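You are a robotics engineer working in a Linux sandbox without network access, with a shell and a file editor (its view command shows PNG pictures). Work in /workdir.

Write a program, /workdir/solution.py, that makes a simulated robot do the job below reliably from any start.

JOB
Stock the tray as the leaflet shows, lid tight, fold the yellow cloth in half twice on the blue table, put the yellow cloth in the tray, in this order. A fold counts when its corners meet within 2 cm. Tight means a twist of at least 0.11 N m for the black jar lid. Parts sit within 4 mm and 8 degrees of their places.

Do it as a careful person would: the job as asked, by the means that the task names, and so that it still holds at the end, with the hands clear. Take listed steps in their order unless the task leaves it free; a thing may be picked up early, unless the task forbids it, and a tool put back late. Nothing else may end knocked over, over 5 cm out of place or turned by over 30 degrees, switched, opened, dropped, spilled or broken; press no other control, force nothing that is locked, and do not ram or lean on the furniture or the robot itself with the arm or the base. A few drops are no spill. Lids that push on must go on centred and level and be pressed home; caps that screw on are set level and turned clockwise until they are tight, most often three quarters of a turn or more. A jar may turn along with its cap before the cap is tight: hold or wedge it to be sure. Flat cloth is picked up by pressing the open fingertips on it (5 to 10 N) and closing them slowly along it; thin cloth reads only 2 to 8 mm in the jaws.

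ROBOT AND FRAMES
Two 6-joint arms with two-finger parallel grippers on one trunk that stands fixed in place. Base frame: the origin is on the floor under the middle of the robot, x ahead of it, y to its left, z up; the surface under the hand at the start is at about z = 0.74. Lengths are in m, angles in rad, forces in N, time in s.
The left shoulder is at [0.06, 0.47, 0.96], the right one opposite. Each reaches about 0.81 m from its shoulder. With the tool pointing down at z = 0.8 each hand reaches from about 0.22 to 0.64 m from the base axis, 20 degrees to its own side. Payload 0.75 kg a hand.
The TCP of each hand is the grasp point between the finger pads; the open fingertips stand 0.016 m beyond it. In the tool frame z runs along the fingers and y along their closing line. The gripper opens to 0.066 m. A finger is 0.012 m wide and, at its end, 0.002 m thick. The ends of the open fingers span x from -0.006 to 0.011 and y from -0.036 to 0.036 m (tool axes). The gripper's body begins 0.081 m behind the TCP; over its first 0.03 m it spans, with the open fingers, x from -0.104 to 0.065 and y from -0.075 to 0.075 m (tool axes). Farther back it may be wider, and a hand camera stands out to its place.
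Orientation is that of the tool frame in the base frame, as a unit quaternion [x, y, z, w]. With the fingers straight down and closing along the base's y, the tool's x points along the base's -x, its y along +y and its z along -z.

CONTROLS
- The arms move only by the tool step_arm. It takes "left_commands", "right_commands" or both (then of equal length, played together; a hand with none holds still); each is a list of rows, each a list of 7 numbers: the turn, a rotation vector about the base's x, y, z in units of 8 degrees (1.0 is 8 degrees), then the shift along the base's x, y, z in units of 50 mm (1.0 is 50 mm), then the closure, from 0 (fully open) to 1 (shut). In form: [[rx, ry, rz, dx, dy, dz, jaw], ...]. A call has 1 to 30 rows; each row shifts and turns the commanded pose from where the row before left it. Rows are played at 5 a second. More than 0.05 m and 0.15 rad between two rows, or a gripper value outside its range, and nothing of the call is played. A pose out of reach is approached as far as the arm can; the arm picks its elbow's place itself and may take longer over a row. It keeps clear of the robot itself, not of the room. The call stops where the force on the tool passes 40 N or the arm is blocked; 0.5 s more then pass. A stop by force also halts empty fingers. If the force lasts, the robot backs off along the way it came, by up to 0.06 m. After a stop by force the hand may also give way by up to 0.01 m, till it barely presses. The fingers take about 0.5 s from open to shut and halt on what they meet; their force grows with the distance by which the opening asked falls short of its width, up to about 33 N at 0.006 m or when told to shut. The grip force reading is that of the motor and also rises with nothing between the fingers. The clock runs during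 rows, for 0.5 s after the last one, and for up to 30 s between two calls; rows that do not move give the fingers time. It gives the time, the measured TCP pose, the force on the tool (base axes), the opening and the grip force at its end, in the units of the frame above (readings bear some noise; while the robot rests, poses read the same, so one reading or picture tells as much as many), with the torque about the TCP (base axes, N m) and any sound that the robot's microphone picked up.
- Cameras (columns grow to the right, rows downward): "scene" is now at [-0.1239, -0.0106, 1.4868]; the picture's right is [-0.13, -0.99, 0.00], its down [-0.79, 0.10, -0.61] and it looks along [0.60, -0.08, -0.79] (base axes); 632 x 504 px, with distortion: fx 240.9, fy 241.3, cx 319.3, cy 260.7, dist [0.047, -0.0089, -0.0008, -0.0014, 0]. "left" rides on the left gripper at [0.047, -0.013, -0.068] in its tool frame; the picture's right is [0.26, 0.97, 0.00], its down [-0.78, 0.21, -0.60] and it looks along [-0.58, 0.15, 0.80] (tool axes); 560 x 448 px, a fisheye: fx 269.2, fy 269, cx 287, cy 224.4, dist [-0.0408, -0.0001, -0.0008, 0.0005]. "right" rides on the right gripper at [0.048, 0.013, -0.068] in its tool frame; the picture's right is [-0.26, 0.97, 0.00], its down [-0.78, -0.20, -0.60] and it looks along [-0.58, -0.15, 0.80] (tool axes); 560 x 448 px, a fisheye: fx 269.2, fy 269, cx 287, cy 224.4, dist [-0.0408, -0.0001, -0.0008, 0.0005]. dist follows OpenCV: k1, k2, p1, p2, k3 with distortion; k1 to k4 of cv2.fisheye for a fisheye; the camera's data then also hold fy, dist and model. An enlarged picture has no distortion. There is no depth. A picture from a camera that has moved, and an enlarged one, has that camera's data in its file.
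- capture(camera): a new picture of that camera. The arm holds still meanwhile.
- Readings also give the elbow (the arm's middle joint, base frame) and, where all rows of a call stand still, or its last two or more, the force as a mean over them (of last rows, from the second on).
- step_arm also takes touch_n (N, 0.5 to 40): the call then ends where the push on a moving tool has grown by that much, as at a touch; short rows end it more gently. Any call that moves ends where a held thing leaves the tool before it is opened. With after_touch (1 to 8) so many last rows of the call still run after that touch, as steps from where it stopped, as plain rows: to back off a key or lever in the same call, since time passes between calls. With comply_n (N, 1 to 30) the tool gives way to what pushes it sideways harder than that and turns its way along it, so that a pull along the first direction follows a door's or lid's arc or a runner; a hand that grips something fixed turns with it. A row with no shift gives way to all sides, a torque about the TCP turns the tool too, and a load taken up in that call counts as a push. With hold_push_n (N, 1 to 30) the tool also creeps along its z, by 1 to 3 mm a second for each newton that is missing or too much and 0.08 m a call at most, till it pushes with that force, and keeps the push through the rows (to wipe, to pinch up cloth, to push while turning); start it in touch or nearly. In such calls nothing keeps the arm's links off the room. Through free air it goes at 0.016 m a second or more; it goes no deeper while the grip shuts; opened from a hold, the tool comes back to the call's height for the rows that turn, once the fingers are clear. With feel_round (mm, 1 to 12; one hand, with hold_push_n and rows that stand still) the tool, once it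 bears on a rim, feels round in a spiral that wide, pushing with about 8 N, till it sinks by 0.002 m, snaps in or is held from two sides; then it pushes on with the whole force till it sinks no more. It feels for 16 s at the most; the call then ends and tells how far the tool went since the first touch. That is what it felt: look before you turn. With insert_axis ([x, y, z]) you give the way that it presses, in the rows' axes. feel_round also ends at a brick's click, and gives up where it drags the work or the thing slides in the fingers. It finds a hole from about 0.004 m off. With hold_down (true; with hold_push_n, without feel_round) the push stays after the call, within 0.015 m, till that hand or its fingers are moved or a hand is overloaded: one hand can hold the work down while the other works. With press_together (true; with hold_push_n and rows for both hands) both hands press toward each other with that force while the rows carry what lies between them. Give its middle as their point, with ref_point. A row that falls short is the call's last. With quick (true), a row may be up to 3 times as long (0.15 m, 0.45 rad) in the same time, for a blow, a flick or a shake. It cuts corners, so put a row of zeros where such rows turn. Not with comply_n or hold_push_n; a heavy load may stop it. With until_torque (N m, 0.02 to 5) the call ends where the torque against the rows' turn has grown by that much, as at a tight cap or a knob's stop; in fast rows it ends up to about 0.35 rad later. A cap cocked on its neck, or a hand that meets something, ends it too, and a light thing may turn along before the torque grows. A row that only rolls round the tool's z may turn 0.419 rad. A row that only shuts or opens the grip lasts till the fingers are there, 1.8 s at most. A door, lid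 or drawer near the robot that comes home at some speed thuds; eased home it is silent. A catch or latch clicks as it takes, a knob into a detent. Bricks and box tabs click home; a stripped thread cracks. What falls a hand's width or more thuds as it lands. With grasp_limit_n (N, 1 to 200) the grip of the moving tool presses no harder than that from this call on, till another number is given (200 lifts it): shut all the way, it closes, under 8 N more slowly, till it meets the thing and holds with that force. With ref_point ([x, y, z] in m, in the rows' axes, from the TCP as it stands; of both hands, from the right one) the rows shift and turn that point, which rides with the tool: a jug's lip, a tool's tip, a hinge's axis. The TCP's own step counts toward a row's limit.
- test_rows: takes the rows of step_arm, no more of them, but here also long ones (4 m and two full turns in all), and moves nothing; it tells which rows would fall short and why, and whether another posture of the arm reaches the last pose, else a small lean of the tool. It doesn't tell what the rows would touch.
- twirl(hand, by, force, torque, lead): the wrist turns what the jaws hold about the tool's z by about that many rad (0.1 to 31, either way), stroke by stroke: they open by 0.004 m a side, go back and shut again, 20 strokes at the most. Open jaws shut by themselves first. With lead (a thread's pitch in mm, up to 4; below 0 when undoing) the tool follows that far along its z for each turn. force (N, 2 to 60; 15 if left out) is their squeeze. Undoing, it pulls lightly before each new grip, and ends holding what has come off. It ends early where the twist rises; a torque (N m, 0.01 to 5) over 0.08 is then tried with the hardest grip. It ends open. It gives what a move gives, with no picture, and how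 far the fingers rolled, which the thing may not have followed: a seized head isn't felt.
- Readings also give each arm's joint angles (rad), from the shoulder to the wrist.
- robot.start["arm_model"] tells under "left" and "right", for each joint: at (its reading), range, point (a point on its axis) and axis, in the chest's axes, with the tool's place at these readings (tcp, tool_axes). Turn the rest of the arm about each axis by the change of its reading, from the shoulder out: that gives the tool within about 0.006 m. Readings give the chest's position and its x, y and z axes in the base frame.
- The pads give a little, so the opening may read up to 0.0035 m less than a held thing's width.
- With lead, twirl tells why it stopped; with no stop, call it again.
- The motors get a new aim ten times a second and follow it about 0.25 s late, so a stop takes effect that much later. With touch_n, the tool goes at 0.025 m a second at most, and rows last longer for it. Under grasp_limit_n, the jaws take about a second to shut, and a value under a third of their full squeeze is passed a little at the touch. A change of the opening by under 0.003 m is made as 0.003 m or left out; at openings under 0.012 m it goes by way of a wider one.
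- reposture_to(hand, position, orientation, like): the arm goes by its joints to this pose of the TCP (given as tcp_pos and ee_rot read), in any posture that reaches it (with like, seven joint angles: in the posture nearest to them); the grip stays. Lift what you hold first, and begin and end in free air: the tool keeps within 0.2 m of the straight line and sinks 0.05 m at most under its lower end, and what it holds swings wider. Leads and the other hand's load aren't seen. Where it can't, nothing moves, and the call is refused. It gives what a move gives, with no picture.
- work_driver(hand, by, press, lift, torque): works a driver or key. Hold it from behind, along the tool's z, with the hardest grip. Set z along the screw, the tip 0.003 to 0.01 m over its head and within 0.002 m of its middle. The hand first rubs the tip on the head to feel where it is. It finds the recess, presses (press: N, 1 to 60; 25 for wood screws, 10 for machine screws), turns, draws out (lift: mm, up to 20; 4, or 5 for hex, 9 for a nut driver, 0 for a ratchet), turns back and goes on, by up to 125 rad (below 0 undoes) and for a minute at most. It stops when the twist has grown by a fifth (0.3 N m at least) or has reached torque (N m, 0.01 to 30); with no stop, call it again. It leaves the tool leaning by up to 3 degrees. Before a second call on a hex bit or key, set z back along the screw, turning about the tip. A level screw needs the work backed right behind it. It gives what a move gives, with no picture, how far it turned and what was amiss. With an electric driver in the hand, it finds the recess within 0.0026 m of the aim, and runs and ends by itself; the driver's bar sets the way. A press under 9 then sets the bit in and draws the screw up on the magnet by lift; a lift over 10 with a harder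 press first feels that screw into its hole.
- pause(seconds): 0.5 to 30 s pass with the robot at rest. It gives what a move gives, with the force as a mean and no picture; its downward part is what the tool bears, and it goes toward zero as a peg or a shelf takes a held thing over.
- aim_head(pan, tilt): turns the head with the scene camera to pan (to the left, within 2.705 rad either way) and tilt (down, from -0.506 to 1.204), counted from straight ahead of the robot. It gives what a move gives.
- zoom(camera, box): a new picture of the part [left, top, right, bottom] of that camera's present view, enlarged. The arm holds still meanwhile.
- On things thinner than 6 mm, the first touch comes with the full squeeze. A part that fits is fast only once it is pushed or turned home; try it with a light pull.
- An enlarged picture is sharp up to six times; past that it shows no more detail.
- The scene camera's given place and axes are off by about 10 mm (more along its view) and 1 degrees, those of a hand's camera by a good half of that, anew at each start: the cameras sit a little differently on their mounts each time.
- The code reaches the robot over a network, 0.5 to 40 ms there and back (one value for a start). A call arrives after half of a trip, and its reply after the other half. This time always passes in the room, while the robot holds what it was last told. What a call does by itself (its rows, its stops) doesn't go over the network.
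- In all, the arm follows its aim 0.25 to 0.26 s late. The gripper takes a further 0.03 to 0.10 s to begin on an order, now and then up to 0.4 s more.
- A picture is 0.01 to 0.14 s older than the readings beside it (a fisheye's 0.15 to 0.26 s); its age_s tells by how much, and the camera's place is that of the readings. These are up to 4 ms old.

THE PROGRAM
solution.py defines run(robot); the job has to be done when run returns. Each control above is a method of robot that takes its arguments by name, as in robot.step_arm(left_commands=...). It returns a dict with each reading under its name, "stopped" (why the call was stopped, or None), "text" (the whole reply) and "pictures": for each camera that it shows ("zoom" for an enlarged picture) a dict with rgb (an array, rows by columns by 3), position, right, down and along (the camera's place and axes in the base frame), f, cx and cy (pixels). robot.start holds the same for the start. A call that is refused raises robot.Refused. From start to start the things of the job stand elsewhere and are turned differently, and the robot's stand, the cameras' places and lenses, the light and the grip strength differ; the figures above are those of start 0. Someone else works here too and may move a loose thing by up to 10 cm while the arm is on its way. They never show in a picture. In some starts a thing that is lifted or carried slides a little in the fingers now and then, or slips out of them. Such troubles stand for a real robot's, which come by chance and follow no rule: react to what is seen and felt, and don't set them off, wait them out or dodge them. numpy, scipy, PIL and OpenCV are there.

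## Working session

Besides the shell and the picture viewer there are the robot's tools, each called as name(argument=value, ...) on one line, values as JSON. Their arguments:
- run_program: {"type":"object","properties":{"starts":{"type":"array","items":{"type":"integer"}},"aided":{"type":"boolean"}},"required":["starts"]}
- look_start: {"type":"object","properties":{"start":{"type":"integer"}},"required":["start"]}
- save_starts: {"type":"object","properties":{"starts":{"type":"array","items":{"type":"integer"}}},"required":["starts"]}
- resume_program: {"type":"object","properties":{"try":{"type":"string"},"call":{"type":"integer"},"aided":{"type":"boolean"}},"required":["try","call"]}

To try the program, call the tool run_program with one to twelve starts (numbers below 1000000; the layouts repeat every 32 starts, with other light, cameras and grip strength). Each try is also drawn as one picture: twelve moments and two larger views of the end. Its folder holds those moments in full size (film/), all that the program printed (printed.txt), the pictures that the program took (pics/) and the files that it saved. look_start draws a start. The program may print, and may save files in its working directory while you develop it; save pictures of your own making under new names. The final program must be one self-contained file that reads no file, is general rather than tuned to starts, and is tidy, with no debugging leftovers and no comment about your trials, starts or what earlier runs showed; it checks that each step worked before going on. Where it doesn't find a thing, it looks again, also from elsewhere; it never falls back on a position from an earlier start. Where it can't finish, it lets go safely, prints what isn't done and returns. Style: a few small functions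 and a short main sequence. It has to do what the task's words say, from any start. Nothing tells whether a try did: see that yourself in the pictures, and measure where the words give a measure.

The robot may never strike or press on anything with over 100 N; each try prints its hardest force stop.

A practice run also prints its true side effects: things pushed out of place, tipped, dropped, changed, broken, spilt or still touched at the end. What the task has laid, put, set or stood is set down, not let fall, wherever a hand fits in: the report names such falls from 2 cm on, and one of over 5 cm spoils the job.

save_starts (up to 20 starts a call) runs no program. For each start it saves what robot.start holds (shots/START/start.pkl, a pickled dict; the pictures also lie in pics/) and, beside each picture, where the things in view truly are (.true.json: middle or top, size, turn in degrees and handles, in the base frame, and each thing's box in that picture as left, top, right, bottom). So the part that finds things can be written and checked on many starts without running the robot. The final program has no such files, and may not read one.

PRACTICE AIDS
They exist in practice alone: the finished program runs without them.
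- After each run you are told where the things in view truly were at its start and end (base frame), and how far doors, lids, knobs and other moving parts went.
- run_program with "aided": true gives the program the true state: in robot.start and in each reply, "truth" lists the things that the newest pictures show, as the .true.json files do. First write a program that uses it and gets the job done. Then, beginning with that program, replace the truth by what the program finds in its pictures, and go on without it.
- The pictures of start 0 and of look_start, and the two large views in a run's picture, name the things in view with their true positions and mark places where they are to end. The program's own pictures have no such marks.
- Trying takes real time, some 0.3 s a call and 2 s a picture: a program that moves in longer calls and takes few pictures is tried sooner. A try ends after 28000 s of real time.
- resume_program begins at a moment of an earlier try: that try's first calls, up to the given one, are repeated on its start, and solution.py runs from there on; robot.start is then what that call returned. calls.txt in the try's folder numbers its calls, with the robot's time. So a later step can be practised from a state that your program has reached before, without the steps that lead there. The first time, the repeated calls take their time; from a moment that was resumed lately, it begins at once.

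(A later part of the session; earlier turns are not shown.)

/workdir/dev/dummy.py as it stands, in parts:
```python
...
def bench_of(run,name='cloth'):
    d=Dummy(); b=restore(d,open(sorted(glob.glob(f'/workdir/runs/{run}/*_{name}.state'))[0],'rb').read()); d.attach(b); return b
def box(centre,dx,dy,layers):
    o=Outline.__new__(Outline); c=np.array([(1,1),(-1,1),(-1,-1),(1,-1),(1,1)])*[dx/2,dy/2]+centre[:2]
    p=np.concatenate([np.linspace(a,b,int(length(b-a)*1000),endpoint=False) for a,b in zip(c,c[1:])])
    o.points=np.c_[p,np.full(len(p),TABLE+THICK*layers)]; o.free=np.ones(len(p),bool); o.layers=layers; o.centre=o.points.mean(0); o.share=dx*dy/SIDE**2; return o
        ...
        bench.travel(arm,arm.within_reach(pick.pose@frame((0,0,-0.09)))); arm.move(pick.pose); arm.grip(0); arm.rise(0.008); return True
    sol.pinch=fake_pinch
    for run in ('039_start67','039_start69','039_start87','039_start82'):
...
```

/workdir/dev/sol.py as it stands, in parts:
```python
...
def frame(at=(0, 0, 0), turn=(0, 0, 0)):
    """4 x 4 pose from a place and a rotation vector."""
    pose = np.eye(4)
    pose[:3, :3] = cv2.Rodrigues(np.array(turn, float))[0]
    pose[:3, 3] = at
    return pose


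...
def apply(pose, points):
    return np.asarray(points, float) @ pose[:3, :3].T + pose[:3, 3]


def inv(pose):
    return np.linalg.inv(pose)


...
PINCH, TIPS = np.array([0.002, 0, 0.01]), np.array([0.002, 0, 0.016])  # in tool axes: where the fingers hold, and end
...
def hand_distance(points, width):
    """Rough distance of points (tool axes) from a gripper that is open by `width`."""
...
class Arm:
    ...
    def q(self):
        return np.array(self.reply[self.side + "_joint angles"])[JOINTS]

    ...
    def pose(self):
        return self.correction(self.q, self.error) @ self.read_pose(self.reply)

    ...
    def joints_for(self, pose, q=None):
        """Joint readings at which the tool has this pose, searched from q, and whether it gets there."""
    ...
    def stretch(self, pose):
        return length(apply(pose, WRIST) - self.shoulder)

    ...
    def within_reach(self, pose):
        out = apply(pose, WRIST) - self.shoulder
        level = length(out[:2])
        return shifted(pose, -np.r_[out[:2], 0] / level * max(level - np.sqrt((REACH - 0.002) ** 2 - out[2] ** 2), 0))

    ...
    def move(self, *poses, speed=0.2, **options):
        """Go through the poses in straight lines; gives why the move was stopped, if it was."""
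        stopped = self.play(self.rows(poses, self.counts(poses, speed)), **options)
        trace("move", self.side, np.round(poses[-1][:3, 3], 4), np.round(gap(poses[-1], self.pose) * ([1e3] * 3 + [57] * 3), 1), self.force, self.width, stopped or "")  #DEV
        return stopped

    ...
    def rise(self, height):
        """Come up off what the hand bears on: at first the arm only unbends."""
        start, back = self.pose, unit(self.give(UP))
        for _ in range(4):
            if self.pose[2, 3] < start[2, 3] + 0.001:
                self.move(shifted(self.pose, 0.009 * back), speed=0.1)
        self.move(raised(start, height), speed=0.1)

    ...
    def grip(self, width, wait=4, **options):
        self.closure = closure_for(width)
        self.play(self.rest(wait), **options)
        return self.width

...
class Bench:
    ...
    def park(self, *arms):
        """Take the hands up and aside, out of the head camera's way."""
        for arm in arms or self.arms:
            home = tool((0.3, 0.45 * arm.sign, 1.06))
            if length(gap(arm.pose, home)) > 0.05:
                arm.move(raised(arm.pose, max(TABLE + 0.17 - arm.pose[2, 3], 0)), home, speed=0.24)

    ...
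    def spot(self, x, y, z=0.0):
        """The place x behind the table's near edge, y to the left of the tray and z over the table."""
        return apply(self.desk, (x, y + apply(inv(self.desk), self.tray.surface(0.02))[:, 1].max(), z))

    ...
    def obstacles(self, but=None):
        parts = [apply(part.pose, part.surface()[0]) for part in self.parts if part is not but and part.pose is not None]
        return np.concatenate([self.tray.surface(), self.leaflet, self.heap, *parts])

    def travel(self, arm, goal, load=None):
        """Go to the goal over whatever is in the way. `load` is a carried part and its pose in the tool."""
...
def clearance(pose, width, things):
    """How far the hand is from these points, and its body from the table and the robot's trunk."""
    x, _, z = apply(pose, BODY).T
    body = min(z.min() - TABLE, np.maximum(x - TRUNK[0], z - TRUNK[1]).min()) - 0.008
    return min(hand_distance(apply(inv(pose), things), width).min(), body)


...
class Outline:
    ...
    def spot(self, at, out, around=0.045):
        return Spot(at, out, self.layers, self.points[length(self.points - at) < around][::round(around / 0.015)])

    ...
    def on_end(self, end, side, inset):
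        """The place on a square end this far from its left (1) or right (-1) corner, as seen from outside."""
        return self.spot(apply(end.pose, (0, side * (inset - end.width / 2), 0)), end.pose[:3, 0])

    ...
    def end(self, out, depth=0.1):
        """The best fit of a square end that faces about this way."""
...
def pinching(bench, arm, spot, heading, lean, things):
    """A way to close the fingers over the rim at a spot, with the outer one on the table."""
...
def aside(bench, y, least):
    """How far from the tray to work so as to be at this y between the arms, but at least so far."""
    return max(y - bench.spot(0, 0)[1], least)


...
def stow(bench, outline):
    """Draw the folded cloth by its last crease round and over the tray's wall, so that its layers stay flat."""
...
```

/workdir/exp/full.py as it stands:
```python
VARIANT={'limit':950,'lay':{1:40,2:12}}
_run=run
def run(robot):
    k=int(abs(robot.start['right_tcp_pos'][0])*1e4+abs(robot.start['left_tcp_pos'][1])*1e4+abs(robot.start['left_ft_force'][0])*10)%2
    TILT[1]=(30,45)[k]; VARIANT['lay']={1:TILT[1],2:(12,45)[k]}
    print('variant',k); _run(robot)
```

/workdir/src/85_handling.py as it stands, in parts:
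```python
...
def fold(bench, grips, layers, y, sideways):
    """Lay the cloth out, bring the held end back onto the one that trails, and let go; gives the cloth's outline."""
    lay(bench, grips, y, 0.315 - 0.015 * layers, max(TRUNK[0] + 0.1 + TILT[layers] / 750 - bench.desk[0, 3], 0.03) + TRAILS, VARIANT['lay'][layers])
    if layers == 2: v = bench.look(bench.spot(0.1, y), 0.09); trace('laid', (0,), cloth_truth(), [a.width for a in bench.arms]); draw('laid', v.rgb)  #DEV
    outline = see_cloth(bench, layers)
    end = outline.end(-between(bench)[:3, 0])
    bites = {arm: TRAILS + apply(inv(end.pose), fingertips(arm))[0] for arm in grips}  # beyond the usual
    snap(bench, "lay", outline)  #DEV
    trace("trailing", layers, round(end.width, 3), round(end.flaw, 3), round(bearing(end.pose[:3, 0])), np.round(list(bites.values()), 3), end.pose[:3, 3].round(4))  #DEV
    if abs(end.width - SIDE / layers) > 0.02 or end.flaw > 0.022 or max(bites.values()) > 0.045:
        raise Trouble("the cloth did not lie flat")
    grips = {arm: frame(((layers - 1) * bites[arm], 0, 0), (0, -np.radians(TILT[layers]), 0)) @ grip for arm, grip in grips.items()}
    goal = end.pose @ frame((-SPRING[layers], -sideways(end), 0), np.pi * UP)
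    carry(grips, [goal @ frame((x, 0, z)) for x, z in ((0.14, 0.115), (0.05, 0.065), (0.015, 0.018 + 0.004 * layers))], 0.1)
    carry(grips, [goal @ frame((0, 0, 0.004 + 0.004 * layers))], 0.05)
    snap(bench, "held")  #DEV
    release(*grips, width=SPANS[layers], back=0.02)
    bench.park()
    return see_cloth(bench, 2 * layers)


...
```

```bash
cd /workdir; cat > /tmp/t.py <<'E'
import sys; sys.path.insert(0,'/workdir/dev')
from dummy import *
for run in ('039_start67','039_start69','039_start87'):
  b=bench_of(run); b.heap=b.heap[:0]; things=b.obstacles(); arm=b.right
  for x in (0.43,0.46,0.49):
    y=b.spot(0,aside(b,-0.01,0.125))[1]; x+=max(b.desk[0,3]-0.27,0)
    o=box(np.array([x-0.08,y]),0.16,0.16,4); end=o.end(b.desk[:3,0]); spot=o.on_end(end,1,end.width/2)
    for lean in (12,20,28,36,44,52):
        p=pinching(b,arm,spot,90,lean,things); q,ok=arm.joints_for(p.pose)
        print(run,round(x,2),round(y,3),lean,round(p.cost,1),'stretch',round(arm.stretch(p.pose),3),'clear',round(clearance(p.pose,0.04,things),3),q.round(2))
        if p.cost<np.inf: break
E
python3 /tmp/t.py
```

```text
039_start67 0.43 -0.01 12 3.7 stretch 0.58 clear 0.055 [ 0.82  1.09  0.78  0.31  1.27 -0.86]
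039_start67 0.46 -0.01 12 inf stretch 0.601 clear 0.055 [ 0.78  1.25  0.46  0.3   1.44 -0.85]
039_start67 0.46 -0.01 20 4.4 stretch 0.58 clear 0.044 [ 0.75  1.1   0.78  0.43  1.19 -0.98]
039_start67 0.49 -0.01 12 inf stretch 0.623 clear 0.055 [ 0.75  1.24  0.48  0.29  1.43 -0.88]
039_start67 0.49 -0.01 20 inf stretch 0.602 clear 0.044 [ 0.72  1.28  0.42  0.41  1.37 -0.93]
039_start67 0.49 -0.01 28 5.6 stretch 0.583 clear 0.033 [ 0.68  1.14  0.75  0.56  1.15 -1.09]
039_start69 0.43 0.078 12 inf stretch 0.648 clear 0.055 [ 0.9   1.24  0.49  0.28  1.36 -0.7 ]
039_start69 0.43 0.078 20 inf stretch 0.624 clear 0.044 [ 0.88  1.25  0.49  0.38  1.25 -0.75]
039_start69 0.43 0.078 28 inf stretch 0.602 clear 0.033 [ 0.85  1.3   0.42  0.51  1.18 -0.81]
039_start69 0.43 0.078 36 5.9 stretch 0.581 clear 0.02 [ 0.82  1.16  0.77  0.7   0.94 -1.03]
039_start69 0.46 0.078 12 inf stretch 0.666 clear 0.055 [ 0.87  1.24  0.49  0.28  1.37 -0.73]
039_start69 0.46 0.078 20 inf stretch 0.643 clear 0.044 [ 0.84  1.25  0.49  0.38  1.27 -0.78]
039_start69 0.46 0.078 28 inf stretch 0.622 clear 0.033 [ 0.81  1.27  0.49  0.5   1.17 -0.85]
039_start69 0.46 0.078 36 inf stretch 0.602 clear 0.02 [ 0.79  1.32  0.43  0.64  1.1  -0.93]
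039_start69 0.46 0.078 44 inf stretch 0.584 clear 0.008 [ 0.76  1.2   0.74  0.87  0.9  -1.18]
039_start69 0.46 0.078 52 inf stretch 0.569 clear -0.005 [ 0.74  1.16  0.9   1.14  0.81 -1.45]
039_start69 0.49 0.078 12 inf stretch 0.686 clear 0.055 [ 0.83  1.24  0.49  0.27  1.38 -0.76]
039_start69 0.49 0.078 20 inf stretch 0.664 clear 0.044 [ 0.81  1.25  0.49  0.37  1.28 -0.81]
039_start69 0.49 0.078 28 inf stretch 0.642 clear 0.033 [ 0.78  1.26  0.49  0.49  1.18 -0.88]
039_start69 0.49 0.078 36 inf stretch 0.623 clear 0.02 [ 0.75  1.29  0.49  0.63  1.09 -0.97]
039_start69 0.49 0.078 44 inf stretch 0.606 clear 0.008 [ 0.73  1.47  0.18  0.75  1.13 -0.98]
039_start69 0.49 0.078 52 inf stretch 0.591 clear -0.005 [ 0.71  1.29  0.64  1.04  0.91 -1.31]
039_start87 0.46 0.023 12 inf stretch 0.625 clear 0.055 [ 0.82  1.24  0.48  0.3   1.38 -0.84]
039_start87 0.46 0.023 20 inf stretch 0.603 clear 0.044 [ 0.79  1.31  0.36  0.41  1.34 -0.88]
039_start87 0.46 0.023 28 5.5 stretch 0.583 clear 0.033 [ 0.76  1.14  0.75  0.56  1.07 -1.05]
039_start87 0.49 0.023 12 inf stretch 0.646 clear 0.055 [ 0.79  1.24  0.48  0.29  1.39 -0.87]
039_start87 0.49 0.023 20 inf stretch 0.625 clear 0.044 [ 0.75  1.25  0.48  0.4   1.3  -0.93]
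039_start87 0.49 0.023 28 inf stretch 0.605 clear 0.033 [ 0.72  1.37  0.29  0.52  1.29 -0.95]
039_start87 0.49 0.023 36 inf stretch 0.586 clear 0.02 [ 0.69  1.19  0.7   0.71  1.04 -1.17]
039_start87 0.49 0.023 44 6.4 stretch 0.57 clear 0.008 [ 0.66  1.14  0.88  0.93  0.92 -1.39]
039_start87 0.52 0.023 12 inf stretch 0.667 clear 0.055 [ 0.75  1.24  0.48  0.28  1.4  -0.9 ]
039_start87 0.52 0.023 20 inf stretch 0.647 clear 0.044 [ 0.72  1.25  0.48  0.39  1.31 -0.95]
039_start87 0.52 0.023 28 inf stretch 0.627 clear 0.033 [ 0.69  1.27  0.48  0.52  1.22 -1.02]
039_start87 0.52 0.023 36 inf stretch 0.61 clear 0.02 [ 0.66  1.63 -0.19  0.61  1.42 -0.91]
039_start87 0.52 0.023 44 inf stretch 0.594 clear 0.008 [ 0.63  1.28  0.58  0.85  1.04 -1.27]
039_start87 0.52 0.023 52 inf stretch 0.581 clear -0.005 [ 0.61  1.23  0.76  1.08  0.95 -1.5 ]
```

```bash
cd /workdir; sed -i 's|max(TRUNK\[0\] + 0.1 + TILT\[layers\] / 750 - bench.desk\[0, 3\], 0.03)|max(TRUNK[0] + 0.085 + TILT[layers] / 600 - bench.desk[0, 3], 0.025)|' src/85_handling.py; python3 build.py exp/full.py && sed -i 's/^    sol.pinch=fake_pinch/    sol.pinch=fake_pinch; sol.TILT[1]=int(os.environ.get("TILT",40)); sol.VARIANT["lay"]={1:sol.TILT[1],2:45}/' dev/dummy.py && TILT=30 python3 dev/dummy.py | grep -v "turn\|lid\|stroke\|stow left";  TILT=45 python3 dev/dummy.py | grep fold1
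```

```text
039_start67 [0.25 0.   0.74] [ 0.25   -0.1483  0.74  ]
   fold1 left rows 111 ik True stretch 0.506 limits 0.38 q4 0.49 clear 0.025
   fold1 right rows 108 ik True stretch 0.566 limits 0.33 q4 0.67 clear 0.023
   fold2 left rows 119 ik True stretch 0.541 limits -0.13 q4 0.37 clear 0.019
   fold2 right rows 116 ik True stretch 0.561 limits -0.17 q4 0.31 clear 0.019
   stow right rows 102 ik True stretch 0.594 limits -0.01 q4 0.41 clear -0.001
039_start69 [0.25 0.   0.74] [ 0.25   -0.0465  0.74  ]
   fold1 left rows 111 ik True stretch 0.465 limits 0.43 q4 0.34 clear 0.020
   fold1 right rows 109 ik True stretch 0.593 limits 0.01 q4 0.82 clear 0.019
   fold2 left rows 129 ik True stretch 0.490 limits -0.45 q4 0.19 clear 0.020
   fold2 right rows 122 ik True stretch 0.583 limits 0.04 q4 0.48 clear 0.021
   stow right rows 108 ik True stretch 0.586 limits 0.03 q4 0.53 clear -0.002
039_start87 [0.3  0.   0.74] [ 0.3    -0.1018  0.74  ]
   fold1 left rows 109 ik True stretch 0.514 limits 0.37 q4 0.42 clear 0.036
   fold1 right rows 106 ik True stretch 0.593 limits -0.00 q4 0.73 clear 0.035
   fold2 left rows 115 ik True stretch 0.547 limits 0.14 q4 0.35 clear 0.024
   fold2 right rows 119 ik True stretch 0.583 limits 0.14 q4 0.40 clear 0.038
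   stow right rows 109 ik True stretch 0.590 limits 0.03 q4 0.55 clear -0.002
039_start82 [0.25 0.   0.74] [ 0.25  -0.195  0.74 ]
   fold1 left rows 111 ik True stretch 0.505 limits 0.41 q4 0.47 clear 0.024
   fold1 right rows 111 ik True stretch 0.566 limits 0.31 q4 0.68 clear 0.023
   fold2 left rows 116 ik True stretch 0.541 limits -0.13 q4 0.34 clear 0.019
   fold2 right rows 113 ik True stretch 0.561 limits -0.13 q4 0.31 clear 0.019
   stow right rows 105 ik True stretch 0.594 limits -0.03 q4 0.38 clear -0.000
   fold1 left rows 103 ik True stretch 0.506 limits 0.38 q4 0.55 clear 0.015
   fold1 right rows 104 ik True stretch 0.566 limits 0.33 q4 0.75 clear 0.015
   fold1 left rows 103 ik True stretch 0.465 limits 0.43 q4 0.33 clear 0.015
   fold1 right rows 103 ik True stretch 0.593 limits 0.01 q4 0.80 clear 0.015
   fold1 left rows 103 ik True stretch 0.514 limits 0.37 q4 0.45 clear 0.014
   fold1 right rows 102 ik True stretch 0.593 limits -0.00 q4 0.80 clear 0.015
   fold1 left rows 103 ik True stretch 0.505 limits 0.41 q4 0.53 clear 0.015
   fold1 right rows 104 ik True stretch 0.566 limits 0.31 q4 0.76 clear 0.014
```

```bash
cd /workdir; sed -i 's/2:(12,45)\[k\]/2:(12,36)[k]/' exp/full.py; python3 build.py exp/full.py; cat > /tmp/t.py <<'E'
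import sys; sys.path.insert(0,'/workdir/dev')
from dummy import *
def fake_pinch(bench,arm,pick,most=1):
    bench.travel(arm,arm.within_reach(pick.pose@frame((0,0,-0.09)))); arm.move(pick.pose); arm.grip(0); arm.rise(0.008); return True
sol.pinch=fake_pinch
b=bench_of('039_start82'); b.heap=b.heap[:0]; things=b.obstacles(); b.park(); b.robot.log=[]
stow(b,box(np.array([0.36,-0.03]),0.16,0.16,4))
for s,p,q,ok in b.robot.log:
    if s=='right' and (c:=clearance(p,0.03,things))<0.015: print(round(c,3),apply(p,TIPS).round(3),p[:3,2].round(2),things[hand_distance(apply(inv(p),things),0.03).argmin()].round(3))
E
python3 /tmp/t.py; sed -i 's/2:45}/2:36}/' dev/dummy.py;  python3 dev/dummy.py | grep fold2
```

```text
0.011 [ 0.412 -0.361  0.759] [ 0.18  0.01 -0.98] [ 0.405 -0.379  0.746]
0.002 [ 0.411 -0.37   0.75 ] [ 0.18  0.01 -0.98] [ 0.404 -0.386  0.746]
0.0 [ 0.411 -0.379  0.741] [ 0.18  0.01 -0.98] [ 0.403 -0.4    0.746]
0.012 [ 0.416 -0.375  0.76 ] [ 0.21  0.   -0.98] [ 0.403 -0.4    0.746]
   fold2 left rows 117 ik True stretch 0.541 limits 0.34 q4 0.37 clear 0.019
   fold2 right rows 113 ik True stretch 0.561 limits 0.36 q4 0.31 clear 0.019
   fold2 left rows 126 ik True stretch 0.490 limits 0.46 q4 0.19 clear 0.020
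   fold2 right rows 119 ik True stretch 0.583 limits 0.15 q4 0.48 clear 0.021
   fold2 left rows 112 ik True stretch 0.547 limits 0.46 q4 0.37 clear 0.024
   fold2 right rows 115 ik True stretch 0.583 limits 0.14 q4 0.40 clear 0.038
   fold2 left rows 113 ik True stretch 0.541 limits 0.33 q4 0.34 clear 0.019
   fold2 right rows 110 ik True stretch 0.561 limits 0.36 q4 0.31 clear 0.018
```

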